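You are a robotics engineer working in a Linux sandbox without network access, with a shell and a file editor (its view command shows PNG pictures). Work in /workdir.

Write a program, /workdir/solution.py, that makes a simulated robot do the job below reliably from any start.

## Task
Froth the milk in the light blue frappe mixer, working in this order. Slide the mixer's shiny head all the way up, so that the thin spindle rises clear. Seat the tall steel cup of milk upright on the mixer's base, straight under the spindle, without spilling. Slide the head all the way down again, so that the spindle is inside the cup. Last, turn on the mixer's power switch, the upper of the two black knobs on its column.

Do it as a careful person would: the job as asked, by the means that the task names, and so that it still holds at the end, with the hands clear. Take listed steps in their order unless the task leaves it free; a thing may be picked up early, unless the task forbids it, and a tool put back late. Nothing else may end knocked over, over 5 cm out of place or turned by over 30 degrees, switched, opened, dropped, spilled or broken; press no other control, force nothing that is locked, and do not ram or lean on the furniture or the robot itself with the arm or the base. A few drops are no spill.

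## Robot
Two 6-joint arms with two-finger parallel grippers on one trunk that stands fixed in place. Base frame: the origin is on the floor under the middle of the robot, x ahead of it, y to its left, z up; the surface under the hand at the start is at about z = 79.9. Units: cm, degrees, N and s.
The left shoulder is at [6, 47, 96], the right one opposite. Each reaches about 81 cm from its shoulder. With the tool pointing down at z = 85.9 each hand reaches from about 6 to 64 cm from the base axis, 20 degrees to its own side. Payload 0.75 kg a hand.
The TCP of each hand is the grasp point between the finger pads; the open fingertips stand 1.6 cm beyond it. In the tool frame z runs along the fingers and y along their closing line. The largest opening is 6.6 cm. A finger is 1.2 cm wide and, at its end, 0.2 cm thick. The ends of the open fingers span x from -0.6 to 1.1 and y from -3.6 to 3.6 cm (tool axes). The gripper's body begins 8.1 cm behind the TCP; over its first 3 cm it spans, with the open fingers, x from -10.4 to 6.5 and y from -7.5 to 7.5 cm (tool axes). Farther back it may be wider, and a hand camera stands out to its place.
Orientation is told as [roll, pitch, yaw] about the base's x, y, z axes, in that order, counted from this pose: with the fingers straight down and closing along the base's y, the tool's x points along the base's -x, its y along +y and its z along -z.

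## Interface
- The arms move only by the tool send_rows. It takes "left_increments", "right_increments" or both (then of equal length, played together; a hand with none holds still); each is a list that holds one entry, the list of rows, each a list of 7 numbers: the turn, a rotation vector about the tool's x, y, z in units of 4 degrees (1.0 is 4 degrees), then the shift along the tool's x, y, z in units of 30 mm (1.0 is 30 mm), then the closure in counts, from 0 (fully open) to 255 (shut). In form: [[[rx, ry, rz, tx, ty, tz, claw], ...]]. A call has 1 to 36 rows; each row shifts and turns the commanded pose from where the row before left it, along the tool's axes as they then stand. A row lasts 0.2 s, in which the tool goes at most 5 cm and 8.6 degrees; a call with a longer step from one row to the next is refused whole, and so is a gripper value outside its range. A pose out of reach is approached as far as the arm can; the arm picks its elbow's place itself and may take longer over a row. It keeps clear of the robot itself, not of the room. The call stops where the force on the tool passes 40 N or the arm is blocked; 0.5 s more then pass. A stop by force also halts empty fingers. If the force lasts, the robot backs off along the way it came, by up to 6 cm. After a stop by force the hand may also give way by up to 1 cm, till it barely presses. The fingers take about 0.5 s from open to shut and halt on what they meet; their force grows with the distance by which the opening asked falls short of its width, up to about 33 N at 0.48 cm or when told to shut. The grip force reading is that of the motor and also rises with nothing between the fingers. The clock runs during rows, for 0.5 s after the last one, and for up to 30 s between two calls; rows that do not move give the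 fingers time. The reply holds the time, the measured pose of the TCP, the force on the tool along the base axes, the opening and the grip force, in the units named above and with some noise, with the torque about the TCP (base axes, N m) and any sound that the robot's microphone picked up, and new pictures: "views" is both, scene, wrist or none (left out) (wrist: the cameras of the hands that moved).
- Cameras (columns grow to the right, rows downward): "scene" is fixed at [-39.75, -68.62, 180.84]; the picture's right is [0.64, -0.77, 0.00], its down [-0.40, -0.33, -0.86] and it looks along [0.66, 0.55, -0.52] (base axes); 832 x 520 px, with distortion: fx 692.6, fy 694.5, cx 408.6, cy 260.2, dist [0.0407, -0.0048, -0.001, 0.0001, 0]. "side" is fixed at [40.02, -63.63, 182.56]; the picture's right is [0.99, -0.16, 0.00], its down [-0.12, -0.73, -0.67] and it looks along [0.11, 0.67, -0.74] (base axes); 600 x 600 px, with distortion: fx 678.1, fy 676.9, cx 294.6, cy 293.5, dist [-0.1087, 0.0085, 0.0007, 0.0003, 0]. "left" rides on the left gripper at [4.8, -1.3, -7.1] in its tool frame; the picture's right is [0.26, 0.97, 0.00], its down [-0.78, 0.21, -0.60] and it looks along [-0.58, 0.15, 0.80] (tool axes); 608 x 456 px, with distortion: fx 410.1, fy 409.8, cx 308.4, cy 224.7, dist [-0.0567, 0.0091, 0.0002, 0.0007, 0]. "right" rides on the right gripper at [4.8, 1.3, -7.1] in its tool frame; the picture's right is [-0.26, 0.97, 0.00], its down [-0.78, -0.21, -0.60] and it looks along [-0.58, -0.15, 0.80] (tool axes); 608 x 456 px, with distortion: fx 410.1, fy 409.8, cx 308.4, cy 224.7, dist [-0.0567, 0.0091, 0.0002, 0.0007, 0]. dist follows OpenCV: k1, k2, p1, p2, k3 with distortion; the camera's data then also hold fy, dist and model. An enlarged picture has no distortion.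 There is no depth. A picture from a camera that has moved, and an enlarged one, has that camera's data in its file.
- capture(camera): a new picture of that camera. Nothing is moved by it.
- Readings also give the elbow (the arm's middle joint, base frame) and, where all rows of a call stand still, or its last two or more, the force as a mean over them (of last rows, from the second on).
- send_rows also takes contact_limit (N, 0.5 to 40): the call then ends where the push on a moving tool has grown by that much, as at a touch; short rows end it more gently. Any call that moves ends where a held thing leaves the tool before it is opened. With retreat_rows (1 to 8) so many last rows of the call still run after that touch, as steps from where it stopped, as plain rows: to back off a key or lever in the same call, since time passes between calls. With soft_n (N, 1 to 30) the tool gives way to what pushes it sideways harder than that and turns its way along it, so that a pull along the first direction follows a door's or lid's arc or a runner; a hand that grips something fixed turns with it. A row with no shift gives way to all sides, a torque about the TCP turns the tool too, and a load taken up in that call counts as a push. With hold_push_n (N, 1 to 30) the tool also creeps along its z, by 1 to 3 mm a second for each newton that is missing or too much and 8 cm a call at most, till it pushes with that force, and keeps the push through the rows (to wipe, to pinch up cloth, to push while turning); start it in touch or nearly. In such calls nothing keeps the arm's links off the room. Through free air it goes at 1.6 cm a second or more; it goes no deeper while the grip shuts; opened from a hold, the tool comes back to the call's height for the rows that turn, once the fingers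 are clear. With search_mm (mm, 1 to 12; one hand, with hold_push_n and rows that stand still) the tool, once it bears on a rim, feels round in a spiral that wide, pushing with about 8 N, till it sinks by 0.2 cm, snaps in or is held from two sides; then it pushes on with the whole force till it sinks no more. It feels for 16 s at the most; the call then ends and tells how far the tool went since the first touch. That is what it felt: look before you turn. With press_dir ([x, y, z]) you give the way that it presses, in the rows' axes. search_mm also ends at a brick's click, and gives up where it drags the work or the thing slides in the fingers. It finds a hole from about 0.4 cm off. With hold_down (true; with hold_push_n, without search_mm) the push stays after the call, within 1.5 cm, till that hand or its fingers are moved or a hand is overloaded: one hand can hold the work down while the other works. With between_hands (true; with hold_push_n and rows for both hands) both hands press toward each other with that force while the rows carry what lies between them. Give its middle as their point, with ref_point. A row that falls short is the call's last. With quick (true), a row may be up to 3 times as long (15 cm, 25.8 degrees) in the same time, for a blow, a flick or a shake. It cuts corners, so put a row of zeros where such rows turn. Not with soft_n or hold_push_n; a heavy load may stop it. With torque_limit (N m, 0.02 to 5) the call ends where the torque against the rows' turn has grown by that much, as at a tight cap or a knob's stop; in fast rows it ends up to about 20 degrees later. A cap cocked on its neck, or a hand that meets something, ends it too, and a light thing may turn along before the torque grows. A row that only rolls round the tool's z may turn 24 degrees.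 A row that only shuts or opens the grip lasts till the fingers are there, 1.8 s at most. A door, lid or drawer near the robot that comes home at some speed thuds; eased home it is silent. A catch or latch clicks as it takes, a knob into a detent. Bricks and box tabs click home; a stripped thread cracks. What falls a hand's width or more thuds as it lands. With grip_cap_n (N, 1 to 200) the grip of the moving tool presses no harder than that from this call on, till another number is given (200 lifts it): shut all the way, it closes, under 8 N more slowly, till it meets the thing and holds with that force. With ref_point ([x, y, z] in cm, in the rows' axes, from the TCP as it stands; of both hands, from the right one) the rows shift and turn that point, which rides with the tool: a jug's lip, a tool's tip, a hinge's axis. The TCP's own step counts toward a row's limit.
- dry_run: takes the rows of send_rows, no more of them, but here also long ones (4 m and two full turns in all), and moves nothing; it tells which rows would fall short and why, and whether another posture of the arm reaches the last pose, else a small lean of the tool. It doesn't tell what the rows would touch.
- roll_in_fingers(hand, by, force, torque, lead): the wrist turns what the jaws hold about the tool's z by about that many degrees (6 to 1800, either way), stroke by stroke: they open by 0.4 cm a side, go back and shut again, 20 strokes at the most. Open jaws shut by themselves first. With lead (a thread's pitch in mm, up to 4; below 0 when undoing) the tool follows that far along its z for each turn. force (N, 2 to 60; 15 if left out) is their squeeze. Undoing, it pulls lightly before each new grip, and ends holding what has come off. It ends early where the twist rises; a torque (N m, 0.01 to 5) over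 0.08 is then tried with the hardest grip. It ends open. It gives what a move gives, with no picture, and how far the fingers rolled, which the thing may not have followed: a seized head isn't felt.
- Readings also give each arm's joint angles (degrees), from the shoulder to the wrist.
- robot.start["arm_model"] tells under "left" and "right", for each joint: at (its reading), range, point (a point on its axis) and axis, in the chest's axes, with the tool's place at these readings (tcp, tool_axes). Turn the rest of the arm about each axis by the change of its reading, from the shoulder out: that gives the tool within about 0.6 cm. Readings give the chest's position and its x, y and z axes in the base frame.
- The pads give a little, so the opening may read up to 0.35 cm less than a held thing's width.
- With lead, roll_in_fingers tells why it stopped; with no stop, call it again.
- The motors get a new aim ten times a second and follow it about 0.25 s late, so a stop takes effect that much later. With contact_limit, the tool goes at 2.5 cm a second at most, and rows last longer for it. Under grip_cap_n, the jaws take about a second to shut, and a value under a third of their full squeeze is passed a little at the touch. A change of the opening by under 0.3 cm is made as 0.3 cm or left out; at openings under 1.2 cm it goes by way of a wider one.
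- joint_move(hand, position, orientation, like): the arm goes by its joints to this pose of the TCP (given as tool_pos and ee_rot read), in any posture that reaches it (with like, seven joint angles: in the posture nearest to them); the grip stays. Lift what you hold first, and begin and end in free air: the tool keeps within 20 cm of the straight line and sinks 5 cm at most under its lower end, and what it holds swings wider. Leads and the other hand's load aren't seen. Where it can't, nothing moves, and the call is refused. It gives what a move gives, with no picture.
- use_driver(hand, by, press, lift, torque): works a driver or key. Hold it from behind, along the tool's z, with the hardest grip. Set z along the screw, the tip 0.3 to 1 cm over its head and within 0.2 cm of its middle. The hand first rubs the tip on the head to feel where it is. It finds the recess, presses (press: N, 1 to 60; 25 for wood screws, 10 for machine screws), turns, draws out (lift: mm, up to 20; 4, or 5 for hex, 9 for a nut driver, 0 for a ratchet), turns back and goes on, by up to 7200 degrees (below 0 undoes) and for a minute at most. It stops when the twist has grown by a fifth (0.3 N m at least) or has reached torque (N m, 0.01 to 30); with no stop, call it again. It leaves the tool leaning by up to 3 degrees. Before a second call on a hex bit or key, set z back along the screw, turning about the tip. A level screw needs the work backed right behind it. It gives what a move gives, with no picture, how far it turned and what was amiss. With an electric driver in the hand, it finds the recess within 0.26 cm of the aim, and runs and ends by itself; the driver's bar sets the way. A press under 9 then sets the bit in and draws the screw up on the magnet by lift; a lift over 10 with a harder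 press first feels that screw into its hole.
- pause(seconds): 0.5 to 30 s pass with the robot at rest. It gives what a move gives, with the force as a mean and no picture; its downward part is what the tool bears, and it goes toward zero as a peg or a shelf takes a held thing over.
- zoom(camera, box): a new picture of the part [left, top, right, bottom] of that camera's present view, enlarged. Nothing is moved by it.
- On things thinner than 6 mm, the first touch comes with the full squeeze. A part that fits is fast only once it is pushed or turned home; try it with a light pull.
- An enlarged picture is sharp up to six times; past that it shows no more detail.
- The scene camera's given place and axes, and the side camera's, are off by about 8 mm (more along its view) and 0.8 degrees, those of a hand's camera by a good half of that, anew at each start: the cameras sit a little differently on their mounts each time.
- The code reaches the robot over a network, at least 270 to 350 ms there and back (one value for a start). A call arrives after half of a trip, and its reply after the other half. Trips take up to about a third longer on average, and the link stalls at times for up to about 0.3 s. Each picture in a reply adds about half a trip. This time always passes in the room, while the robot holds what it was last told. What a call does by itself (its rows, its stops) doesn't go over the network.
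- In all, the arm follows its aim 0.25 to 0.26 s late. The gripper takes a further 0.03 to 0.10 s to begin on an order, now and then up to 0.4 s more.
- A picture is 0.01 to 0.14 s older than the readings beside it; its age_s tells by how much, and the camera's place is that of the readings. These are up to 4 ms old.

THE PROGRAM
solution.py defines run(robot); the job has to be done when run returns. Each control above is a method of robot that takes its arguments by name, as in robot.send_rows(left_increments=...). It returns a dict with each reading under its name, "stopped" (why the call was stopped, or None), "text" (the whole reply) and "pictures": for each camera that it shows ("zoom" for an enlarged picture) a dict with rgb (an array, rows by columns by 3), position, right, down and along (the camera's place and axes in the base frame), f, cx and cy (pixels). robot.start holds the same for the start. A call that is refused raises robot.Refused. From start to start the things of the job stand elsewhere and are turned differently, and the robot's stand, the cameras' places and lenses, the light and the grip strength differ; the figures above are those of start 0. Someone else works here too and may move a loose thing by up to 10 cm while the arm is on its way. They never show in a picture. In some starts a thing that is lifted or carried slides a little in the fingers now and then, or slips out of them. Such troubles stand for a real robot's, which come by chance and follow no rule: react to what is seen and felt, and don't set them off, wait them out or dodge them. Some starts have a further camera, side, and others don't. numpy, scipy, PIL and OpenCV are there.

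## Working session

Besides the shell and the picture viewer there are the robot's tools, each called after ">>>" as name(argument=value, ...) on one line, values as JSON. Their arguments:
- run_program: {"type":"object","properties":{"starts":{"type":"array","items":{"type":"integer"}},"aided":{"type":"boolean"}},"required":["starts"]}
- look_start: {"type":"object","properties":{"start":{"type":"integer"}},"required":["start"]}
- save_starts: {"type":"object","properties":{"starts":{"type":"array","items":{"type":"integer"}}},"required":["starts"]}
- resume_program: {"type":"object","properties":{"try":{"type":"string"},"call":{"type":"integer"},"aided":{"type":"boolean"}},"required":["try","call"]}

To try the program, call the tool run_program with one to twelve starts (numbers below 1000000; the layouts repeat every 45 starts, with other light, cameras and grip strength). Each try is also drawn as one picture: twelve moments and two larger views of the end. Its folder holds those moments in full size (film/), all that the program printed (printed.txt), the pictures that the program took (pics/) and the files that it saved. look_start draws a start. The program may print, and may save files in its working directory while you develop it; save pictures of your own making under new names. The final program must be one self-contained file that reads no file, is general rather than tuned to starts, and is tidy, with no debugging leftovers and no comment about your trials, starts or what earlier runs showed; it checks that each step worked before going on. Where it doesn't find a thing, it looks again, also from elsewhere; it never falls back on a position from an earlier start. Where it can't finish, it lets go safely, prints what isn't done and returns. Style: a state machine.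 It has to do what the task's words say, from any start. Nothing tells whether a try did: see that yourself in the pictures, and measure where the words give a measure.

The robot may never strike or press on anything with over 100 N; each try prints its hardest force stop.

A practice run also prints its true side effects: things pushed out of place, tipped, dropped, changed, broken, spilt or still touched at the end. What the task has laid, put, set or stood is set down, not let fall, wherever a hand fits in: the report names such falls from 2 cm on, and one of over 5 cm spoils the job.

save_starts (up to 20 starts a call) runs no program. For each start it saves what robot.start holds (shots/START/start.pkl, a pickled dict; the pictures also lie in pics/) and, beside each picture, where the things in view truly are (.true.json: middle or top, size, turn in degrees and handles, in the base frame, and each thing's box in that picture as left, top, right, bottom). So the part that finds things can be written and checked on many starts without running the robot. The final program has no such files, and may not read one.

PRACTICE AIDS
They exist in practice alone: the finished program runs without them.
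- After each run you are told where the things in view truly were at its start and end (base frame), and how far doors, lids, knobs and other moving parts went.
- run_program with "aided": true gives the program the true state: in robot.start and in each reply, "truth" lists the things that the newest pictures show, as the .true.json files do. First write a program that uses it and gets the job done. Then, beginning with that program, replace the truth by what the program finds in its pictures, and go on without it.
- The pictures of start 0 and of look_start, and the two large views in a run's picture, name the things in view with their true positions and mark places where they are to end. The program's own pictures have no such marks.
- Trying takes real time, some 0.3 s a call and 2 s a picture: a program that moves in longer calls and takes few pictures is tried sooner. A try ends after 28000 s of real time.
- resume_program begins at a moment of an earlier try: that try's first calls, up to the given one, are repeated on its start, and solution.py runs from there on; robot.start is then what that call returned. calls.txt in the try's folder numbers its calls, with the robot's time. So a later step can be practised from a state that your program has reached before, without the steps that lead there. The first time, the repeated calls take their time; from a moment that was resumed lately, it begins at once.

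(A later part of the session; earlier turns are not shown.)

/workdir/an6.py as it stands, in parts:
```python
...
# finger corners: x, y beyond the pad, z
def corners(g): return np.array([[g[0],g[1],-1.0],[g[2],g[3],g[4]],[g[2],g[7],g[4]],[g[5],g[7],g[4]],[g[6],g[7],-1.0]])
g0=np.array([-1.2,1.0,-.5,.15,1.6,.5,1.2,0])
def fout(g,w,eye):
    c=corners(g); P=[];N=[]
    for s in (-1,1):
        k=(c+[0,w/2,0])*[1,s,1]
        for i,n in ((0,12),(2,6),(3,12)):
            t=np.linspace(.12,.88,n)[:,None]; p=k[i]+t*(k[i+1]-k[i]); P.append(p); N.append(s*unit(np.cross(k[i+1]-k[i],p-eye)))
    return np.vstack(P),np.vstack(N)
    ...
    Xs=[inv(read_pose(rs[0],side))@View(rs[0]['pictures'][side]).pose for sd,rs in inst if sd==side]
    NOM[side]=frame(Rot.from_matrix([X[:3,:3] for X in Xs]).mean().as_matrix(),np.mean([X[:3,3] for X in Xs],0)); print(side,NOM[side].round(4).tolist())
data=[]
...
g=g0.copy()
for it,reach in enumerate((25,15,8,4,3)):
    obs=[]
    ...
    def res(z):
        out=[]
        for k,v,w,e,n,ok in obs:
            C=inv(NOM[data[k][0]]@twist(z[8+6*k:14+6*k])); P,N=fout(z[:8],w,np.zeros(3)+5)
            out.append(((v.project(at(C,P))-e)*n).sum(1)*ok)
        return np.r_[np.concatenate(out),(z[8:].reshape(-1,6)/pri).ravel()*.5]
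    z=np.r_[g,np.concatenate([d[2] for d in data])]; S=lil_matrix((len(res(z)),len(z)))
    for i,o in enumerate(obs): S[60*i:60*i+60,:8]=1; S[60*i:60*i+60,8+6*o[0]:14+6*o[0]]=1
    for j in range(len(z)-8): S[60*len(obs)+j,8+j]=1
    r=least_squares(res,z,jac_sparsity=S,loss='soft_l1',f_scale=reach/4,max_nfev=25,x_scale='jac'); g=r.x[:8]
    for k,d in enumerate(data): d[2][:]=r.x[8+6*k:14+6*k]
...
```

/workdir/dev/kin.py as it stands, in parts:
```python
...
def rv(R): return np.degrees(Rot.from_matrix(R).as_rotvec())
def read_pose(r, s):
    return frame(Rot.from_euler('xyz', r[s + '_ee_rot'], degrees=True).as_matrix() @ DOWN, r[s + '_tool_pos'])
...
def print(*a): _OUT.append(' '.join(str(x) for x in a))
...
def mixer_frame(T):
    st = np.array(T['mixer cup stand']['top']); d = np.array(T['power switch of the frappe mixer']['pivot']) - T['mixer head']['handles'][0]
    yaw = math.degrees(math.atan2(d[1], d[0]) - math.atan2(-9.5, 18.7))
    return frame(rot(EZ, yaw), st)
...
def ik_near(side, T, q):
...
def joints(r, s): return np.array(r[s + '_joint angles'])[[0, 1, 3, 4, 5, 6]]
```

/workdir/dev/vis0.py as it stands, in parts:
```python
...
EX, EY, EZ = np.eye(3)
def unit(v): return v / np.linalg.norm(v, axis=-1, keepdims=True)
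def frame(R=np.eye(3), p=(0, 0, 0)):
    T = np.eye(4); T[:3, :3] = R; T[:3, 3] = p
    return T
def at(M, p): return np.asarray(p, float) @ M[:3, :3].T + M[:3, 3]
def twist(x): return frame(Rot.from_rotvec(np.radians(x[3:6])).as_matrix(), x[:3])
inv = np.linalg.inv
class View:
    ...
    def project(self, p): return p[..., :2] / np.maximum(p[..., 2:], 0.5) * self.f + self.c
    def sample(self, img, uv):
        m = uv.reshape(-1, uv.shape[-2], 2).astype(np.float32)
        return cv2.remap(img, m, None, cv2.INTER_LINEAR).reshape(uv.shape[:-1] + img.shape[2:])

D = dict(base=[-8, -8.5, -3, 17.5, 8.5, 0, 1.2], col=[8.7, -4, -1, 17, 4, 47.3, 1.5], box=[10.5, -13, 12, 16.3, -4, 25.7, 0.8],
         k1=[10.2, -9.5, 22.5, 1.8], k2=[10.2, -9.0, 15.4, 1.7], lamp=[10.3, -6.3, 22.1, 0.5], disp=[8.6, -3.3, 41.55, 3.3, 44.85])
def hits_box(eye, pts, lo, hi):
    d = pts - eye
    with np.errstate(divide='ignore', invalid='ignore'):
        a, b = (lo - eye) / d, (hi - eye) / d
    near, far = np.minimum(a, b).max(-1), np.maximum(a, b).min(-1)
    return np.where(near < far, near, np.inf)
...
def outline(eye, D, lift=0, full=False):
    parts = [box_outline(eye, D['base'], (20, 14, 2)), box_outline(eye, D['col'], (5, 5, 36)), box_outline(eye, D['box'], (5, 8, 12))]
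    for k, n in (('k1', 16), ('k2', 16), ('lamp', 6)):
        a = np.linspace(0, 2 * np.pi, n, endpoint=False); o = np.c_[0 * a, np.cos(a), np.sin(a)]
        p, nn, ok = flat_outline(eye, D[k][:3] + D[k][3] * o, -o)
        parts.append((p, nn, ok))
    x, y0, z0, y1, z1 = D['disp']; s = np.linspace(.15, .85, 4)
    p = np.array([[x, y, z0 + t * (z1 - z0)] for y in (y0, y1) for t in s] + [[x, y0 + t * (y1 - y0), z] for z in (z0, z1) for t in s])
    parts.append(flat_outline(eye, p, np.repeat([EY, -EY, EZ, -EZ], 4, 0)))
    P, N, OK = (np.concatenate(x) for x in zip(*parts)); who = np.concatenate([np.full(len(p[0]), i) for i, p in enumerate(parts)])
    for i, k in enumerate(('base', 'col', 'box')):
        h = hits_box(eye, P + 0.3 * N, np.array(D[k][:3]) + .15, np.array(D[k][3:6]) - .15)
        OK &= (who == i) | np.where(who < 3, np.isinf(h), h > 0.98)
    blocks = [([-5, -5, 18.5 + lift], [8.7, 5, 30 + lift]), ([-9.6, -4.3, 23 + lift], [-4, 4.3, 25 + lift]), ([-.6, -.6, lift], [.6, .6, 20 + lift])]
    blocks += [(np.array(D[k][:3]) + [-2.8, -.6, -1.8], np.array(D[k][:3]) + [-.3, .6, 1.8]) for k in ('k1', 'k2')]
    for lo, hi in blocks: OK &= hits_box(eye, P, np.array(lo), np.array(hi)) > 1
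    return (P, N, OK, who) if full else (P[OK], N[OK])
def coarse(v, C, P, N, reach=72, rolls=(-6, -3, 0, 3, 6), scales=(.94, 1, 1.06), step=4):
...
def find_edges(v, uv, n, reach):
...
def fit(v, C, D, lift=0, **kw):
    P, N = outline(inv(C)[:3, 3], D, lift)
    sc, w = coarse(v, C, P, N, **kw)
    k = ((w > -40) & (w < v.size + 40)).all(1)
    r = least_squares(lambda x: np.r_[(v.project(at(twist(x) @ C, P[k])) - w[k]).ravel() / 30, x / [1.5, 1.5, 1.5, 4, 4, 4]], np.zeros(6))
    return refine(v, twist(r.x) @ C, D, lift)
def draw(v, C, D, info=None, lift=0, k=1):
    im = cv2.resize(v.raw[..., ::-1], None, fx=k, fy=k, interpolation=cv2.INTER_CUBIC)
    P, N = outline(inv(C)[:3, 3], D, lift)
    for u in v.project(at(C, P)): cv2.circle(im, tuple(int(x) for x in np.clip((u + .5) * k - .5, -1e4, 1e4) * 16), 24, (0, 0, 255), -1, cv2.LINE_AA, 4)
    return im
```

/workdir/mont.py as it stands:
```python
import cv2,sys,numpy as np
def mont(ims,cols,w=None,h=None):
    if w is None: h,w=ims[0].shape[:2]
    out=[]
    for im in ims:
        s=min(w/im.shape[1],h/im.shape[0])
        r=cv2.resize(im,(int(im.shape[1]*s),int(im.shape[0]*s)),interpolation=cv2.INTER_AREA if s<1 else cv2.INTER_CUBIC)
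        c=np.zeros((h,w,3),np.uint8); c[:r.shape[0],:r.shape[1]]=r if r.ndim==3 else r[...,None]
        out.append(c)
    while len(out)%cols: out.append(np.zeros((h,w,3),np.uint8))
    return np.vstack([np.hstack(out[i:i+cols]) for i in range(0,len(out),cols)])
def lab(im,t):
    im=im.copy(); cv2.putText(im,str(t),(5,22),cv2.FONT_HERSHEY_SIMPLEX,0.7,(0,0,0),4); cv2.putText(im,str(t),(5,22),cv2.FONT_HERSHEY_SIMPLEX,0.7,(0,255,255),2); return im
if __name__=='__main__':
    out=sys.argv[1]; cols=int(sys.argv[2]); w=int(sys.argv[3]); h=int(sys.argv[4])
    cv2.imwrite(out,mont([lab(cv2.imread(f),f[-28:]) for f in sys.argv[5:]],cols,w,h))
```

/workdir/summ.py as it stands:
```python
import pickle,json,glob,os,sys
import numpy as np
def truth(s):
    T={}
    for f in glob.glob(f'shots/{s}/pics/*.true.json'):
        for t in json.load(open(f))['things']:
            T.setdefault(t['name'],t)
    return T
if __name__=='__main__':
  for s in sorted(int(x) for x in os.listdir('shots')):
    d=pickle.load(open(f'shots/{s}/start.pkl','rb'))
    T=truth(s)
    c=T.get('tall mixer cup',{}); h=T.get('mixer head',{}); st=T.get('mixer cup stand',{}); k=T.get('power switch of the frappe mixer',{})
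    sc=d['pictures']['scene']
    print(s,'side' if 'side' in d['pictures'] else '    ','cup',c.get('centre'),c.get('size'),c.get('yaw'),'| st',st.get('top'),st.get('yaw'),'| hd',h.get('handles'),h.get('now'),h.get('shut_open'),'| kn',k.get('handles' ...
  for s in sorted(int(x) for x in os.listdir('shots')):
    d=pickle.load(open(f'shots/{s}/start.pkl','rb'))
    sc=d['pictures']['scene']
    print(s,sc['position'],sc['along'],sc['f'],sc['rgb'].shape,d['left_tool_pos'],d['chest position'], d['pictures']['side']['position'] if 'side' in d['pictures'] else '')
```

View /workdir/v/a.jpg

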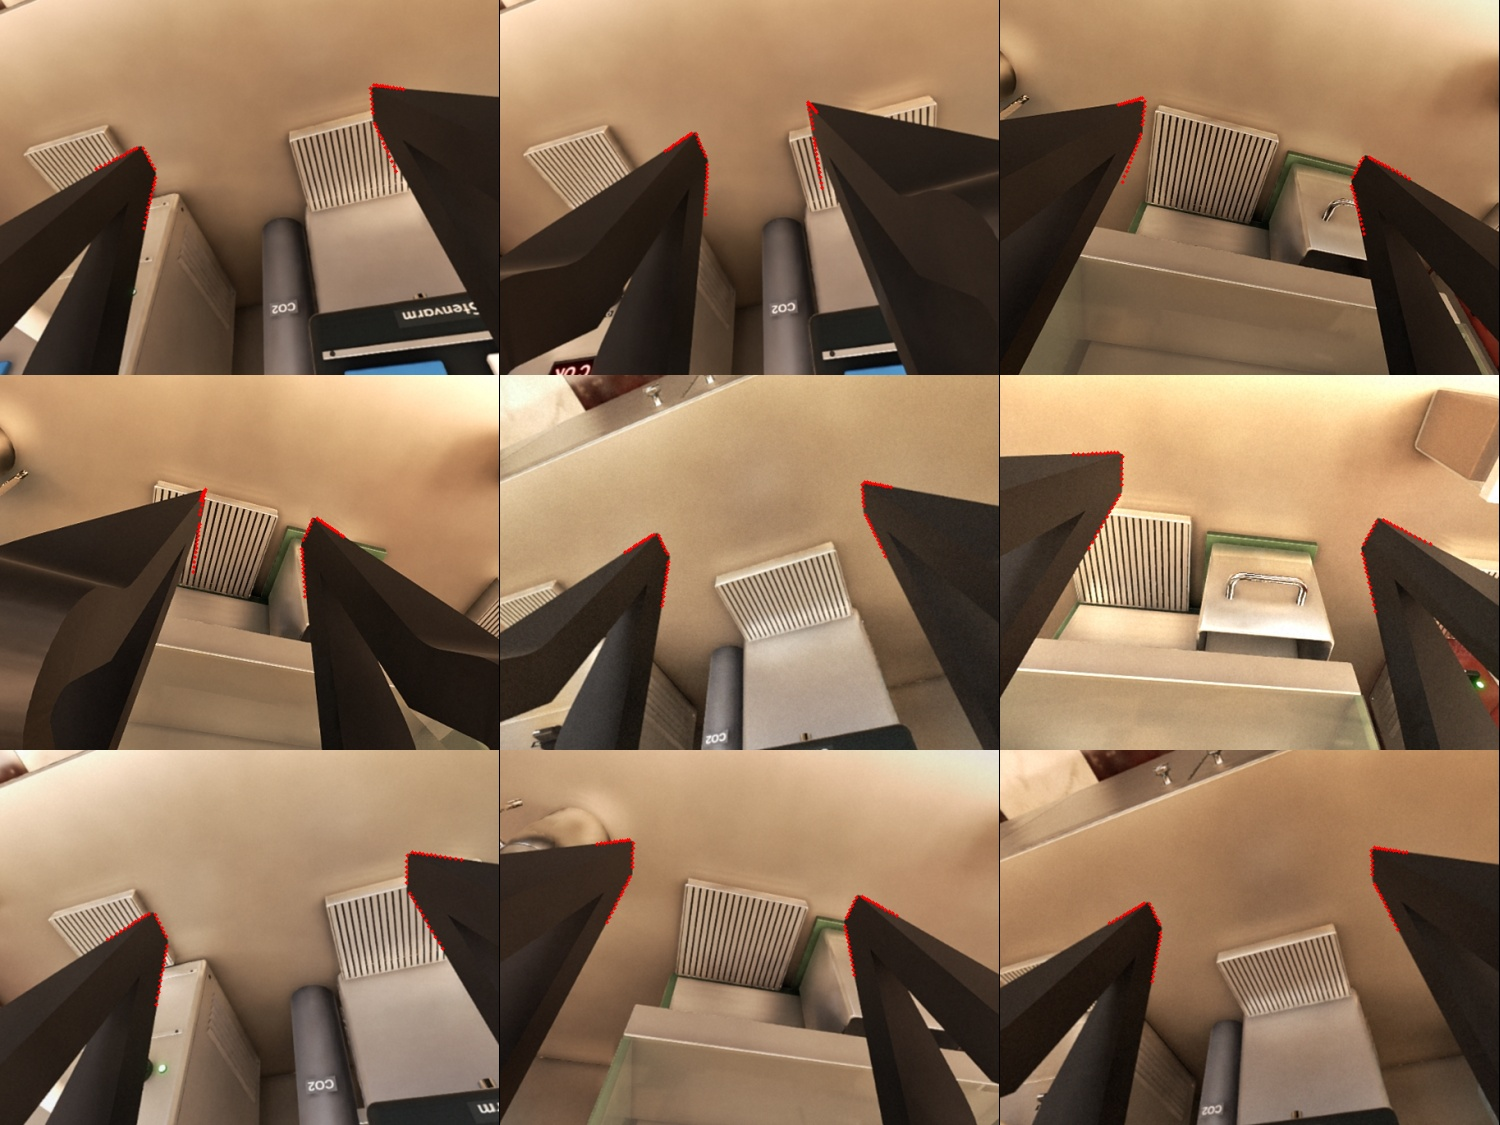

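```bash
cd /workdir; python3 - <<'E'
s=open('an6.py').read()
s=s.replace('''def corners(g): return np.array([[g[0],g[1],-1.0],[g[2],g[3],g[4]],[g[2],g[7],g[4]],[g[5],g[7],g[4]],[g[6],g[7],-1.0]])
g0=np.array([-1.2,1.0,-.5,.15,1.6,.5,1.2,0])''','''def corners(g): return np.array([[g[0],g[1],-1.5],[g[2],g[3],g[4]],[g[2],g[7],g[4]],[g[5],g[7],g[4]],[g[6],g[8],-2.5]])
g0=np.tile([-1.0,1.0,-.5,.15,1.6,.5,2.0,0,0],2)''')
s=s.replace("c=corners(g); P=[];N=[]","P=[];N=[]").replace("k=(c+[0,w/2,0])","k=(corners(g[:9] if s<0 else g[9:])+[0,w/2,0])")
s=s.replace("8+6*k:14+6*k","18+6*k:24+6*k").replace("z[:8]","z[:18]").replace("z[8:]","z[18:]").replace(":8]=1",":18]=1").replace("8+6*o[0]:14+6*o[0]","18+6*o[0]:24+6*o[0]").replace("len(z)-8","len(z)-18").replace(",8+j]",",18+j]").replace("r.x[:8]","r.x[:18]").replace("r.x[8:]","r.x[18:]")
s=s.replace("out.append(((v.project(at(C,P))-e)*n).sum(1)*ok)","d=((v.project(at(C,P))-e)*n).sum(1)*ok; out.append(d/(1+(d/(reach/4))**2)**.3)").replace("loss='soft_l1',f_scale=reach/4,","").replace("pri).ravel()*.5]","pri).ravel()*1.5]")
s=s.replace("np.mean([X[:3,3] for X in Xs],0))","[4.8,1.3 if side=='right' else -1.3,-7.1])").replace("(25,15,8,4,3)","(25,20,15,8,4,3)").replace("max_nfev=25","max_nfev=40,tr_options=dict(atol=1e-10,btol=1e-10)")
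open('an6.py','w').write(s)
E
time python3 an6.py
```

```text
right [[-0.2563, -0.7757, -0.5767, 4.8], [0.9666, -0.2056, -0.153, 1.3], [0.0001, -0.5967, 0.8025, -7.1], [0.0, 0.0, 0.0, 1.0]]
left [[0.2556, -0.7757, -0.5769, 4.8], [0.9668, 0.2052, 0.1525, -1.3], [0.0001, -0.5968, 0.8024, -7.1], [0.0, 0.0, 0.0, 1.0]]
0 [-1.41  0.62  0.25 -0.36  1.5   0.94  2.13 -0.06  0.6  -1.14  0.42  0.33 -0.36  1.6   0.9   2.14  0.02  0.66] 0.40784658305321797 2.7534429259540496 [-0.01 -0.01  0.04  0.03  0.01 -0.  ] [0.26 0.26 0.54 0.29 0.15 0.35]
1 [-0.92  0.03 -0.06 -0.05  1.44  0.94  1.85 -0.07  1.28 -1.09  0.22 -0.06  0.03  1.49  0.92  1.86  0.    1.34] 0.210063123624063 2.094880365861578 [-0.01  0.02 -0.    0.01 -0.    0.  ] [0.26 0.26 0.49 0.17 0.16 0.33]
2 [-1.07  0.16 -0.03 -0.11  1.47  0.93  1.69 -0.07  1.76 -1.14  0.26 -0.04 -0.04  1.51  0.91  1.71  0.    1.79] 0.1868385125771177 1.4728933089071274 [-0.01  0.01  0.01  0.01 -0.01  0.  ] [0.27 0.27 0.49 0.14 0.1  0.27]
3 [-1.12  0.19 -0.07 -0.08  1.5   0.92  1.66 -0.06  1.88 -1.15  0.27 -0.08 -0.02  1.52  0.91  1.68  0.    1.9 ] 0.16461835755849805 1.1627477659811816 [-0.01  0.01  0.01  0.01 -0.   -0.  ] [0.27 0.27 0.5  0.13 0.09 0.26]
4 [-1.14  0.2  -0.1  -0.07  1.52  0.91  1.65 -0.05  1.89 -1.14  0.27 -0.09 -0.02  1.52  0.91  1.67  0.    1.92] 0.15143521596059512 0.9610763710454949 [-0.01  0.01  0.01  0.01 -0.   -0.  ] [0.27 0.27 0.5  0.11 0.08 0.26]
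5 [-1.14  0.2  -0.1  -0.07  1.52  0.91  1.65 -0.05  1.9  -1.14  0.27 -0.09 -0.01  1.51  0.92  1.67  0.    1.92] 0.14724518947866727 0.8830461819907734 [-0.01  0.01  0.01  0.01 -0.   -0.  ] [0.27 0.27 0.49 0.1  0.08 0.25]
real	0m48.458s
user	0m47.998s
sys	0m1.101s
```

```bash
cd /workdir; cat >> dev/vis0.py <<'E'
FINGER = np.array([[-1.14, 0.24, -1.5], [-0.1, -0.04, 1.52], [0.91, -0.03, 1.52], [1.66, 1.9, -2.5]])
def finger_outline(eye, w=6.6):
    P, N = [], []
    for s in (-1, 1):
        k = (FINGER + [0, w / 2, 0]) * [1, s, 1]
        for i, n in enumerate((12, 6, 12)):
            p = k[i] + np.linspace(.12, .88, n)[:, None] * (k[i + 1] - k[i]); P.append(p); N.append(s * unit(np.cross(k[i + 1] - k[i], p - eye)))
    return np.vstack(P), np.vstack(N)
def finger_edges(v, uv, n, reach):
    s=np.arange(-reach-1,reach+1.1,.5); line=uv[:,None]+s[:,None]*n[:,None]
    m=v.sample(v.dark,line); g=m[:,:-4]-m[:,4:]; L=v.sample(v.rgb,line).mean(-1); sc=np.clip(g,0,1)*(L[:,3:-1]-L[:,1:-3])
    i=np.clip(sc.argmax(1),1,sc.shape[1]-2);k=np.arange(len(i));a,b,d=sc[k,i-1],sc[k,i],sc[k,i+1]
    off=s[2:-2][i]+.25*np.clip((d-a)/(2*b-a-d+1e-6),-1,1)
    return uv+off[:,None]*n,(g[k,i]>.1)&(v.sample(v.free,line).min(1)>.99)
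NOM = {s: frame(Rot.from_matrix([[-0.256 * k, -0.7757, -0.5768], [0.9667, -0.2054 * k, -0.1528 * k], [0, -0.5967, 0.8025]]).as_matrix(), [4.8, 1.3 * k, -7.1]) for s, k in (('right', 1), ('left', -1))}
def mount(pic, side):
    v = View(pic); v.teal = v.dark = np.clip((130 - v.rgb.max(-1)) / 70, 0, 1); X = NOM[side]; pri = np.array([.3, .3, .5, .2, .2, .2])
    P, N = finger_outline(X[:3, 3]); sc, uv = coarse(v, inv(X), P, N, rolls=(0,), scales=np.arange(.88, 1.15, .03))
    x = least_squares(lambda x: np.r_[(v.project(at(inv(X @ twist(x)), P)) - uv).ravel() / 10, x / pri], np.zeros(6)).x
    for reach in (8, 4, 3):
        C = inv(X @ twist(x)); n = unit((N @ C[:3, :3].T)[:, :2]); e, ok = finger_edges(v, v.project(at(C, P)), n, reach)
        def res(x):
            d = ((v.project(at(inv(X @ twist(x)), P)) - e) * n).sum(1) * ok
            return np.r_[d / (1 + (d / (reach / 4)) ** 2) ** .3, x / pri]
        x = least_squares(res, x).x
    return X @ twist(x)
HULLS = ([[-.1, 0, 1.6], [.9, 0, 1.6], [-2, .4, -4], [2.1, 3.1, -5], [-1, 4, -4], [-2, 0, -5]], [[-2.2, .5, -3.6], [-2.4, 5.5, -3.6], [2.1, 7, -4], [2.1, 2, -5], [-2, 0, -5]])
def mask_fingers(v, X, w):
    m = np.zeros(v.free.shape, np.uint8)
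    for s in (-1, 1):
        for h in HULLS:
            cv2.fillConvexPoly(m, cv2.convexHull(v.project(at(inv(X), (np.array(h) + [0, w / 2, 0]) * [1, s, 1])).astype(np.int32)), 1)
    v.free = 1 - cv2.dilate(m, np.ones((7, 7), np.uint8)).astype(np.float32)
E
cat > an5.py <<'E'
import sys,pickle,time; sys.path.insert(0,'dev')
from vis0 import *
from mont import *
np.set_printoptions(suppress=True,linewidth=200,precision=2)
ims=[]
for s,side in ((6,'right'),(29,'left')):
    L=pickle.load(open(f'runs/012_start{s}/log.pkl','rb'))
    X=mount(L[0]['r']['pictures'][side],side)
    for i,e in enumerate(L):
        if e['tag']=='f' and e['side']==side:
            v=View(e['r']['pictures'][side]); mask_fingers(v,X,e['r'][side+'_grip_width']); im=np.clip(v.raw[...,::-1]*1.3,0,255).astype(np.uint8); im[...,0][v.free<.5]=120
            ims.append(im)
cv2.imwrite('v/a.jpg',mont(ims,3,500,375))
E
python3 an5.py
```

```text
(no output)
```

View /workdir/v/a.jpg

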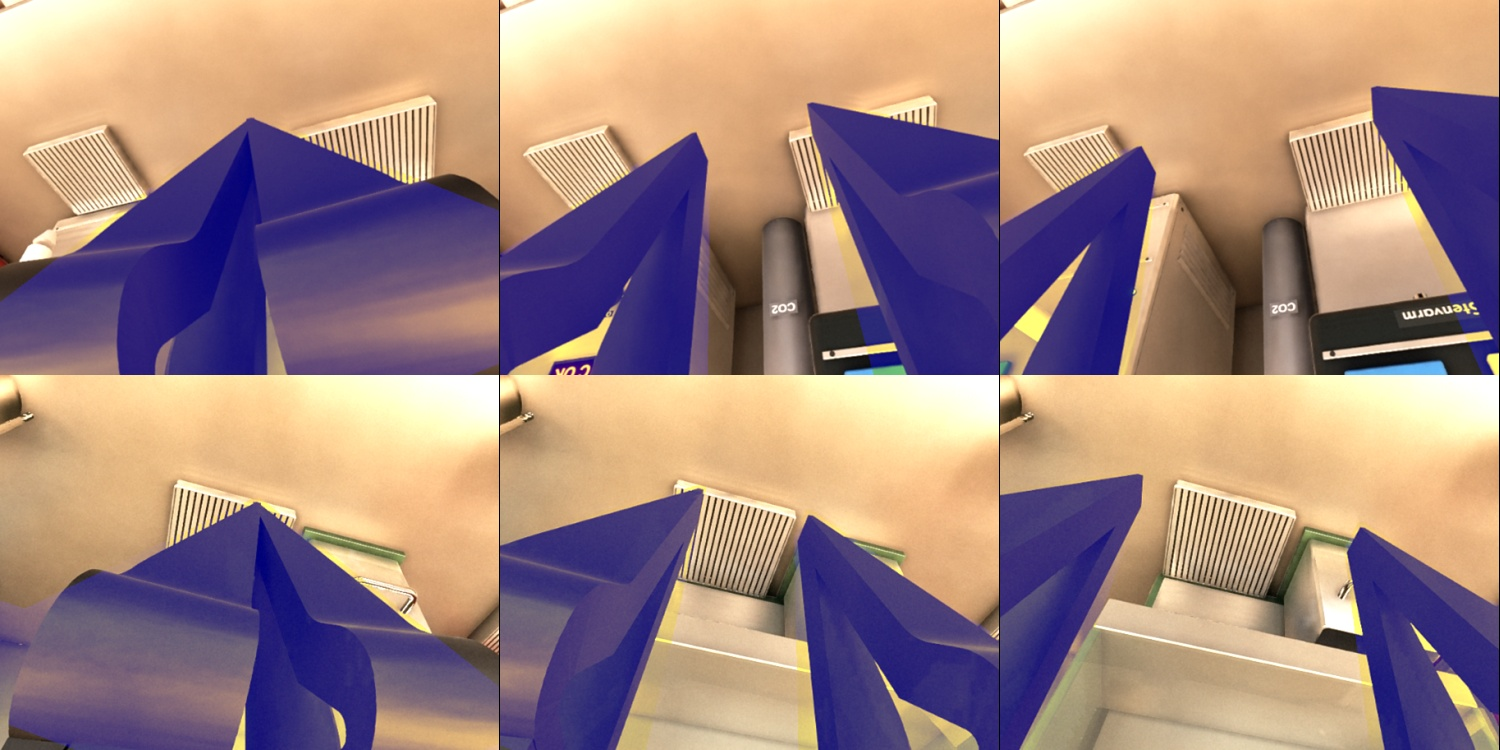

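```bash
cd /workdir; sed -i 's/\[-2.4, 5.5, -3.6\], \[2.1, 7, -4\]/[-2.6, 8, -3.6], [2.1, 8, -4]/; s/\[2.1, 2, -5\], \[-2, 0, -5\]\])/[2.1, 3.1, -5], [-2, 0, -5]])/' dev/vis0.py
cat > an7.py <<'E'
import sys,pickle,time; sys.path.insert(0,'dev')
from kin import read_pose, rv, joints
from vis0 import *
from mont import *
np.set_printoptions(suppress=True,linewidth=200,precision=2)
ims=[];data=[]
for s in (6,17,29,39):
    L=pickle.load(open(f'runs/012_start{s}/log.pkl','rb')); M=L[0]['M']
    X={side:mount(L[0]['r']['pictures'][side],side) for side in ('left','right')}
    for i,e in enumerate(L):
        if e['tag']!='m': continue
        side=e['side']; v=View(e['r']['pictures'][side]); mask_fingers(v,X[side],6.6); T=read_pose(e['r'],side)
        t=time.time(); C,info=fit(v,inv(T@X[side])@M,D)
        data.append(dict(s=s,i=i,side=side,v=v,C=C,T=T,X=X[side],M=M,q=joints(e['r'],side),cmd=e['cmd']))
        ims.append(lab(draw(v,C,D),f"{s}:{i} {info['good']}/{info['seen']} {info['rms']:.2f}"))
print(time.time()-t)
pickle.dump(data,open('/tmp/fits.pkl','wb'))
cv2.imwrite('v/a.jpg',mont(ims[::4],5,400,300))
E
time python3 an7.py
```

```text
0.08927607536315918
real	0m10.589s
user	0m10.321s
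sys	0m2.021s
```

View /workdir/v/a.jpg

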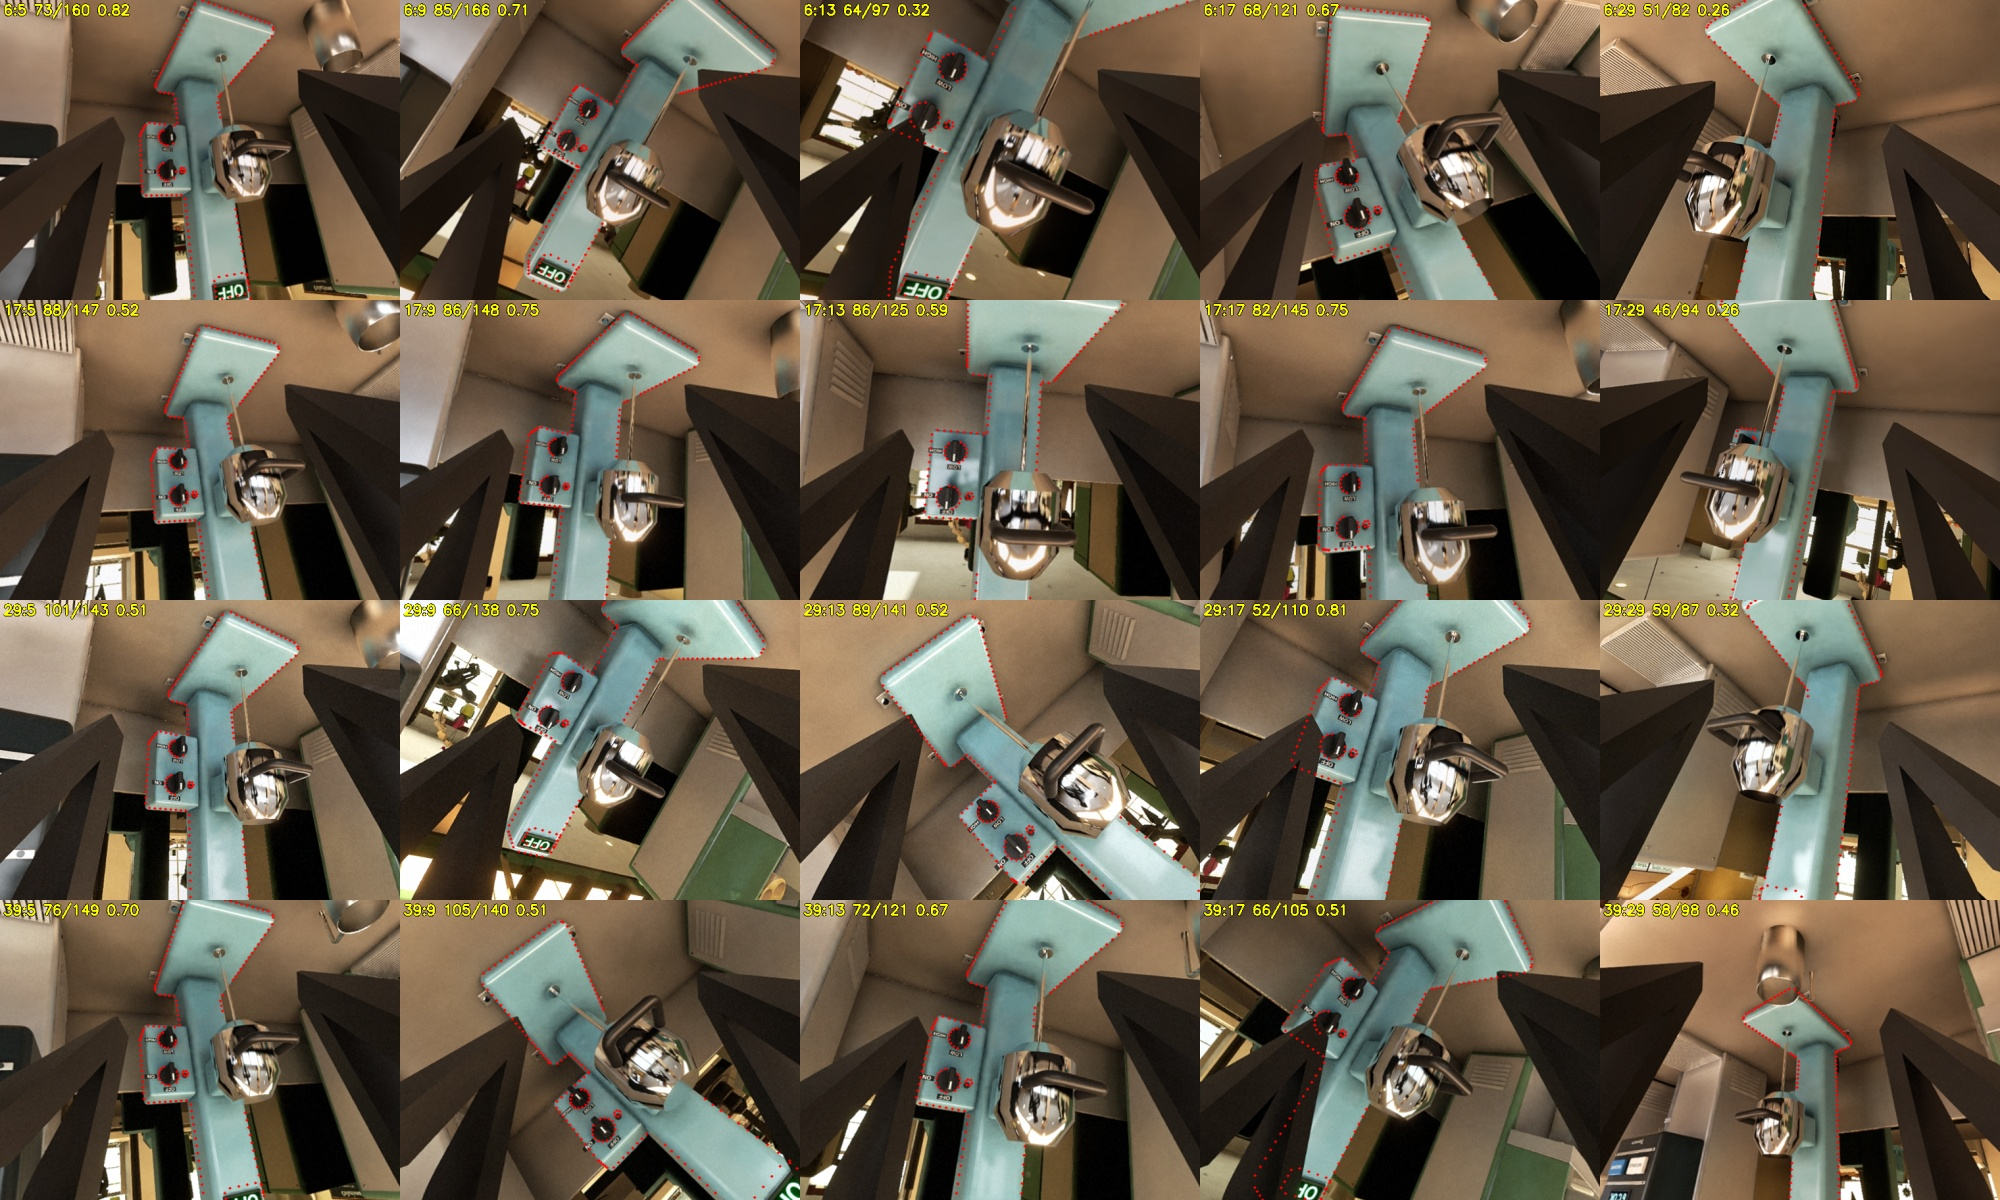

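```bash
cd /workdir; python3 - <<'E'
s=open('dev/vis0.py').read()
s=s.replace("    P, N, OK = (np.concatenate(x)","""    p = np.tile(np.linspace(3, 17, 8)[:, None] * EZ + lift * EZ, (2, 1)); n = unit(np.cross(EZ, p - eye)) * np.repeat([1, -1], 8)[:, None]
    behind = np.minimum(*(hits_box(eye, p - .8 * n, np.array(D[k][:3]) + .4, np.array(D[k][3:6]) - .4) for k in ('base', 'col')))
    parts.append((p - D['sp'][0] * n, n, np.isfinite(behind)))
    P, N, OK = (np.concatenate(x)""")
s=s.replace("for lo, hi in blocks: OK &= hits_box(eye, P, np.array(lo), np.array(hi)) > 1","for j, (lo, hi) in enumerate(blocks): OK &= (hits_box(eye, P, np.array(lo), np.array(hi)) > 1) | ((who == 7) & (j == 2))")
s=s.replace("disp=[8.6, -3.3, 41.55, 3.3, 44.85])","disp=[8.6, -3.3, 42.2, 3.3, 45.5], sp=[.3])").replace("47.3, 1.5","48, 1.5")
open('dev/vis0.py','w').write(s)
E
cat > an8.py <<'E'
import sys,pickle,time,copy; sys.path.insert(0,'dev')
from kin import read_pose, rv, joints, mixer_frame
from vis0 import *
from mont import *
from summ import truth
np.set_printoptions(suppress=True,linewidth=200,precision=2)
data=pickle.load(open('/tmp/fits.pkl','rb'))
for d in data: d['C0']=inv(d['T']@d['X'])@d['M']; d['pri']=np.array([1,1,1,4,4,4,1.])
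def add(pic,M):
    v=View(pic); C0=inv(v.pose)@M; C,info=fit(v,C0,D,reach=40,rolls=(0,),scales=(1,))
    if info['good']>50: data.append(dict(v=v,C=C,C0=C0,pri=np.array([.5,.5,.9,.5,.5,.5,1])))
for s in (6,17,29,39):
    L=pickle.load(open(f'runs/012_start{s}/log.pkl','rb'))
    for e in L[1:3]: add(e['r']['pictures']['zoom'],L[0]['M'])
for s in range(45):
    d=pickle.load(open(f'shots/{s}/start.pkl','rb')); add(d['pictures']['scene'],mixer_frame(truth(s)))
print(len(data))
def mk(g): return dict(base=[g[0],-g[1],-3,g[2],g[1],0,g[3]],col=[g[4],-g[5],-1,g[6],g[5],g[7],g[8]],box=[g[9],g[10],g[11],g[12],g[13],g[14],g[15]],k1=[g[16],-9.5,22.5,g[17]],k2=[g[16],g[18],g[19],g[20]],lamp=[g[21],g[22],g[23],g[24]],disp=[g[25],-g[26],g[27],g[26],g[28]],sp=[g[29]])
g=np.array([-8,8.5,17.5,1.2,8.7,4,17,48,1.5,10.5,-13,12,16.3,-4,25.7,.8,10.2,1.8,-9,15.4,1.7,10.3,-6.3,22.1,.5,8.6,3.3,42.2,45.5,.3])
for d in data: d['b']=0
for reach in (10,8,6,4,3,3,3):
    H=np.eye(len(g))*4.; b=np.zeros(len(g)); keep=[]; allr=[]
    for d in data:
        v,C=d['v'],d['C']; eye=inv(C)[:3,3]; P,N,OK,who=outline(eye,mk(g),0,True); n=unit((N@C[:3,:3].T)[:,:2])
        e,ok,seen=find_edges(v,v.project(at(C,P)),n,reach); ok&=OK
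        def res(x,P):
            Cx=twist(x)@C; E=Cx@inv(d['C0'])
            return np.r_[((v.project(at(Cx,P[ok]))-e[ok])*n[ok]).sum(1)+d['b']+x[6],np.r_[E[:3,3],rv(E[:3,:3]),d['b']+x[6]]/d['pri']*1.5]
        r=res(np.zeros(7),P); Jx=np.array([(res(np.eye(7)[i]*1e-3,P)-r)/1e-3 for i in range(7)]).T
        Jg=np.array([(res(np.zeros(7),outline(eye,mk(g+np.eye(len(g))[i]*1e-3),0,True)[0])-r)/1e-3 for i in range(len(g))]).T
        w=1/(1+(r/(reach/4))**2); w[-7:]=1; allr+=list(abs(r[:-7]))
        A=inv(Jx.T@(w[:,None]*Jx)); B=Jx.T@(w[:,None]*Jg); bx=Jx.T@(w*r)
        H+=Jg.T@(w[:,None]*Jg)-B.T@A@B; b+=Jg.T@(w*r)-B.T@A@bx; keep.append((A,B,bx))
    dg=-np.linalg.solve(H,b); g=g+dg
    for d,(A,B,bx) in zip(data,keep):
        x=-A@(bx+B@dg); d['C']=twist(x)@d['C']; d['b']+=x[6]
    print(reach,np.median(allr),np.mean([d['b'] for d in data]),flush=True)
print({k:[round(float(x),2) for x in v] for k,v in mk(g).items()})
pickle.dump([d for d in data if 'T' in d],open('/tmp/fits.pkl','wb'))
E
python3 an7.py; time python3 an8.py
```

```text
0.08720827102661133
133
10 0.5964403487742114 -0.26388052712514654
8 0.4089290417225921 -0.2677726899799493
6 0.3415826106434995 -0.24023879916030605
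4 0.32008277118293216 -0.1947981908193952
3 0.2947721256225078 -0.145032427102472
3 0.27834045301827604 -0.14038111941744302
3 0.27086392407685955 -0.1450495759821122
{'base': [-8.19, -8.51, -3.0, 18.02, 8.51, 0.0, 1.6], 'col': [9.21, -4.26, -1.0, 16.63, 4.26, 46.7, 0.64], 'box': [9.94, -12.92, 12.05, 15.85, -4.77, 25.98, 0.5], 'k1': [9.7, -9.5, 22.5, 1.71], 'k2': [9.7, -9.03, 15.44, 1.72], 'lamp': [9.8, -6.54, 22.48, 0.48], 'disp': [8.87, -3.39, 42.47, 3.39, 45.49], 'sp': [0.29]}
real	1m19.922s
user	1m16.688s
sys	0m1.156s
```

```bash
cd /workdir; python3 - <<'E'
import re
s=open('an8.py').read()
s=re.sub(r"g=np.array\(\[-8,8.5.*","g=np.array([-8,8.5,18,1.3,9,4.5,17,47,1.4,10,-13,12,16,-5,26,.6,9.7,1.7,-9,15.5,1.7,9.8,-6.5,22.5,.5,8.9,3.4,42.5,45.5,.3])",s).replace("(10,8,6,4,3,3,3)","(6,4,3,3,3)")
open('an8.py','w').write(s)
s=open('dev/vis0.py').read()
s=re.sub(r"D = dict\(base.*?sp=\[.3\]\)","D = {'base': [-8.1, -8.5, -3.0, 18.0, 8.5, 0.0, 1.4], 'col': [9, -4.5, -1.0, 17, 4.5, 47, 1.4], 'box': [10, -13, 12, 16, -5, 26, 0.6], 'k1': [9.7, -9.5, 22.5, 1.71], 'k2': [9.7, -9.0, 15.5, 1.71], 'lamp': [9.8, -6.5, 22.5, 0.5], 'disp': [8.9, -3.4, 42.5, 3.4, 45.5], 'sp': [0.3]}",s,flags=re.S)
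open('dev/vis0.py','w').write(s)
E
python3 an7.py; time python3 an8.py
```

```text
0.10467076301574707
133
6 0.35226439684627076 -0.2517482452771373
4 0.26233150079583084 -0.229904424326512
3 0.25422381240513225 -0.18822563021974886
3 0.24458429161223175 -0.17818870408789547
3 0.24108466180117627 -0.17686906684947848
{'base': [-8.16, -8.51, -3.0, 18.03, 8.51, 0.0, 1.53], 'col': [9.05, -4.45, -1.0, 16.86, 4.45, 46.95, 1.3], 'box': [9.95, -12.93, 12.03, 15.9, -4.67, 25.99, 0.53], 'k1': [9.73, -9.5, 22.5, 1.7], 'k2': [9.73, -9.02, 15.44, 1.71], 'lamp': [9.84, -6.53, 22.49, 0.48], 'disp': [8.88, -3.4, 42.5, 3.4, 45.52], 'sp': [0.28]}
real	0m55.609s
user	0m53.654s
sys	0m1.085s
```

```bash
cd /workdir; python3 - <<'E'
import re
s=open('dev/vis0.py').read()
s=re.sub(r"D = \{'base.*","D = {'base': [-8.1, -8.5, -3.0, 18.0, 8.5, 0.0, 1.5], 'col': [9, -4.5, -1.0, 17, 4.5, 47, 1.5], 'box': [10, -12.95, 12, 16, -4.7, 26, 0.6], 'k1': [9.75, -9.5, 22.5, 1.7], 'k2': [9.75, -9.0, 15.45, 1.7], 'lamp': [9.85, -6.5, 22.5, 0.48], 'disp': [8.9, -3.4, 42.5, 3.4, 45.5], 'sp': [0.28]}",s)
open('dev/vis0.py','w').write(s)
E
python3 an7.py
cat > an9.py <<'E'
import sys,pickle,time,copy; sys.path.insert(0,'dev')
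from kin import read_pose, rv, joints, fk, ik_near
from vis0 import *
np.set_printoptions(suppress=True,linewidth=200,precision=1,floatmode='fixed',sign=' ')
data=pickle.load(open('/tmp/fits.pkl','rb'))
for d in data:
    Tt=d['M']@inv(d['C'])@inv(d['X']); d['Tt']=Tt; E=inv(d['T'])@Tt
    d['dq']=ik_near(d['side'],Tt,d['q'])-ik_near(d['side'],d['T'],d['q'])
    d['row']=np.r_[E[:3,3],rv(E[:3,:3]),Tt[:3,3]-d['T'][:3,3],rv(Tt[:3,:3]@d['T'][:3,:3].T),d['dq']]
    if d['s'] in (6,) : print(d['s'],d['side'][0],d['q'].round().astype(int),'tool',d['row'][:6],'base',d['row'][6:12],'dq',d['dq'])
for s in (6,17,29,39):
    for side in ('right','left'):
        R=np.array([d['row'] for d in data if d['s']==s and d['side']==side]); print(s,side[0],'mean',R.mean(0)[:6],R.mean(0)[6:12],R.mean(0)[12:]); print('      sd ',R.std(0)[:6],R.std(0)[6:12],R.std(0)[12:])
for d in data: del d['v']
pickle.dump(data,open('/tmp/poses.pkl','wb'))
E
python3 an9.py
```

```text
0.08173418045043945
6 r [ 41 -18  94  -1  74   1] tool [-0.5  0.9 -0.6  0.9 -2.7 -1.2] base [-0.5  0.8  0.8  0.7 -2.9  0.7] dq [ 2.7 -1.0  0.2 -2.4 -1.8  1.7]
6 r [ 34 -13 100   5  59 -10] tool [-0.3  0.7 -0.5  1.1 -2.6 -1.7] base [-0.5  0.5  0.6  0.3 -3.2  0.8] dq [ 1.9 -1.7  1.5 -2.2 -2.7  1.0]
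6 r [ 32 -13 121  29  27 -16] tool [-0.1  0.7 -0.5  0.8 -2.6 -2.1] base [-0.5  0.3  0.6 -0.1 -3.4  0.1] dq [ 2.0 -1.8  1.7 -3.1 -3.5  2.0]
6 r [ 21 -20 140  65  26 -82] tool [ 0.4  0.4 -0.4  2.5 -0.7 -2.1] base [-0.7 -0.2 -0.0 -1.5 -2.9 -0.7] dq [ 2.2 -2.3  2.4  0.3 -4.2 -1.1]
6 r [ 73   1 104 -55  75  43] tool [-0.7  1.3 -1.3 -0.9 -2.5 -1.2] base [-1.2  1.5  0.3  0.5 -0.9  2.7] dq [ 2.6  0.4 -0.6 -0.8 -0.2  0.4]
6 r [ 41 -20 112  -1  52   0] tool [-0.5  1.0 -0.6  0.8 -2.8 -1.8] base [-0.7  0.8  0.8  0.5 -3.2  1.0] dq [ 3.0 -1.4  0.9 -3.5 -2.1  2.8]
6 r [ 72   8  84 -50  84  33] tool [-0.6  0.9 -1.2 -0.7 -2.9 -1.2] base [-1.0  1.2  0.5  0.7 -1.2  2.9] dq [ 2.0 -0.2 -0.0 -1.0 -1.2 -0.0]
6 r [ 41 -17 124  -7  35  10] tool [-0.3  1.2 -0.6  0.1 -3.1 -2.0] base [-0.8  0.9  0.6  0.8 -3.3  1.5] dq [ 2.9 -1.6  1.5 -4.6 -2.5  4.2]
6 r [ 55  10  96 -55  48  32] tool [-1.1  1.6 -0.9  0.1 -2.3 -1.3] base [-1.1  1.8  0.3  0.1 -1.7  2.1] dq [ 2.6  0.5 -0.2 -2.5  0.0  2.0]
6 r [ 61 -15 130 -52  32  70] tool [ 0.0  2.0 -0.8 -2.0 -1.8 -1.7] base [-1.5  1.5  0.4  0.8 -1.6  2.7] dq [ 3.7 -0.2  0.2 -3.7  0.2  3.8]
6 r [ 39   1  89 -19  48 -44] tool [-1.1  0.1 -1.0  2.1 -1.5 -1.8] base [-0.8  0.9  0.9  0.1 -2.5  1.8] dq [ 1.8 -1.4  1.2 -2.2 -1.7  0.9]
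6 r [ 33  -9  90   8  74 -19] tool [-0.4  0.6 -0.4  1.7 -2.3 -1.7] base [-0.4  0.5  0.5  0.4 -3.2  0.7] dq [ 1.8 -1.7  1.5 -1.8 -2.8  0.5]
6 r [ 31  15  54  18  92   5] tool [ 0.0  0.7 -0.1  0.8 -2.7 -1.3] base [-0.4  0.5  0.3  0.6 -3.1  0.0] dq [ 1.4 -2.4  3.3 -1.5 -3.9 -0.4]
6 l [ 40 -18  94   0  74   0] tool [ 0.1  0.3 -0.6  0.4  0.7 -2.6] base [-0.1  0.4  0.4 -0.8  1.5  2.1] dq [-0.9 -0.1 -1.0  0.9  1.7  1.6]
6 l [ 66   1  92 -30  66  58] tool [ 2.4  0.0 -0.2  0.5 -1.4 -4.1] base [-1.9  0.6 -1.2 -3.1 -0.6  3.0] dq [ 2.8 -2.9  6.4 -2.9 -2.6  9.3]
6 l [  37    3  106   42   26    1] tool [-0.5 -0.5 -0.8 -0.4  1.6 -3.1] base [ 0.0  0.3  1.0 -0.5  3.4  1.0] dq [-0.7 -0.3 -2.4 -3.1  4.2  6.3]
6 l [ 32   3  79   6  70 -14] tool [ 0.5 -0.1 -0.1  0.4 -0.2 -2.9] base [-0.4  0.3 -0.2 -1.3  1.1  2.4] dq [-0.3 -1.1  1.8  0.6 -0.7  2.3]
6 l [47  3 79 -5 73 11] tool [ 0.1 -0.1 -0.8  0.0  0.7 -2.7] base [-0.4  0.2  0.7 -0.5  1.2  2.5] dq [ 0.2 -0.1 -1.4  0.1  2.2  2.8]
6 l [ 57   2 104 -39  40  56] tool [ 3.2 -0.4  0.3 -0.3 -3.7 -4.5] base [-1.9  0.4 -2.5 -4.3 -2.2  3.3] dq [  3.3  -1.4   8.8 -14.4  -4.1  21.4]
6 l [ 54  17  69 -23  67  41] tool [ 2.9 -1.3  0.8 -2.3 -4.8 -4.6] base [-2.2 -0.7 -2.3 -2.1 -4.4  5.1] dq [ 4.9 -2.3  9.7 -9.6 -5.8 15.8]
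6 r mean [-0.4  0.9 -0.7  0.6 -2.4 -1.6] [-0.8  0.8  0.5  0.3 -2.5  1.3] [ 2.3 -1.1  1.0 -2.2 -2.0  1.4]
      sd  [ 0.4  0.5  0.3  1.2  0.6  0.3] [ 0.3  0.5  0.2  0.6  0.9  1.1] [ 0.6  0.9  1.1  1.3  1.4  1.5]
6 l mean [ 1.2 -0.3 -0.2 -0.2 -1.0 -3.5] [-1.0  0.2 -0.6 -1.8 -0.0  2.7] [ 1.3 -1.2  3.1 -4.1 -0.7  8.5]
      sd  [ 1.4  0.5  0.5  0.9  2.3  0.8] [ 0.9  0.4  1.3  1.4  2.4  1.2] [ 2.1  1.0  4.7  5.4  3.4  7.0]
17 r mean [ 0.2 -0.4  0.1 -0.3  1.3  0.3] [ 0.1 -0.4 -0.2 -0.4  1.4 -0.0] [-0.9  0.4 -0.6  1.1  1.6 -1.1]
      sd  [ 0.2  0.3  0.1  0.9  0.4  0.2] [ 0.2  0.3  0.1  0.3  0.5  0.7] [ 0.4  0.5  0.6  0.5  0.7  0.7]
17 l mean [-0.2 -0.3 -1.0  0.2 -0.6 -4.9] [-0.6  0.1  0.9 -2.5  1.3  3.7] [ 0.6 -1.6  0.3  0.9  0.3  3.9]
      sd  [ 0.3  0.3  0.8  1.2  0.8  0.7] [ 0.4  0.4  0.7  1.3  1.3  1.6] [ 0.5  1.0  1.0  3.5  1.9  3.7]
29 r mean [-0.4  0.1 -0.1  2.4 -0.9 -4.9] [ 0.0  0.4  0.3 -4.0 -3.7  2.9] [ 1.8  0.7 -0.7 -5.1  0.7 -1.2]
      sd  [ 0.7  0.4  0.5  1.4  2.6  1.0] [ 0.4  0.4  0.7  0.6  0.8  1.1] [ 0.3  0.3  0.4  0.3  0.4  0.6]
29 l mean [ 0.4  0.1 -0.5  1.7  0.6 -2.7] [-0.4  0.4  0.2 -2.4  2.1  1.3] [-1.1 -0.9  0.6  2.8  0.2  0.8]
      sd  [ 0.6  0.2  0.4  1.0  0.7  1.0] [ 0.3  0.2  0.7  0.4  0.5  0.9] [ 0.8  0.5  1.8  1.3  1.3  2.1]
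39 r mean [-0.1  0.1 -0.3 -0.7 -0.5  1.2] [-0.1 -0.0  0.3  1.4  0.2 -0.6] [-0.3 -0.7  0.3  1.2 -0.4  0.3]
      sd  [ 0.2  0.2  0.2  0.3  0.6  0.2] [ 0.1  0.2  0.2  0.1  0.4  0.3] [ 0.2  0.4  0.3  0.9  0.4  1.0]
39 l mean [ 0.2  1.0  0.1 -2.2  3.1  4.2] [ 0.8  0.8 -0.0  5.6 -0.6 -1.6] [-0.5  2.0 -3.3 -2.2  4.7 -3.9]
      sd  [ 0.5  0.5  0.5  1.6  0.7  0.6] [ 0.2  0.3  0.8  0.4  0.7  0.6] [ 0.5  0.7  2.4  0.8  2.0  1.8]
```

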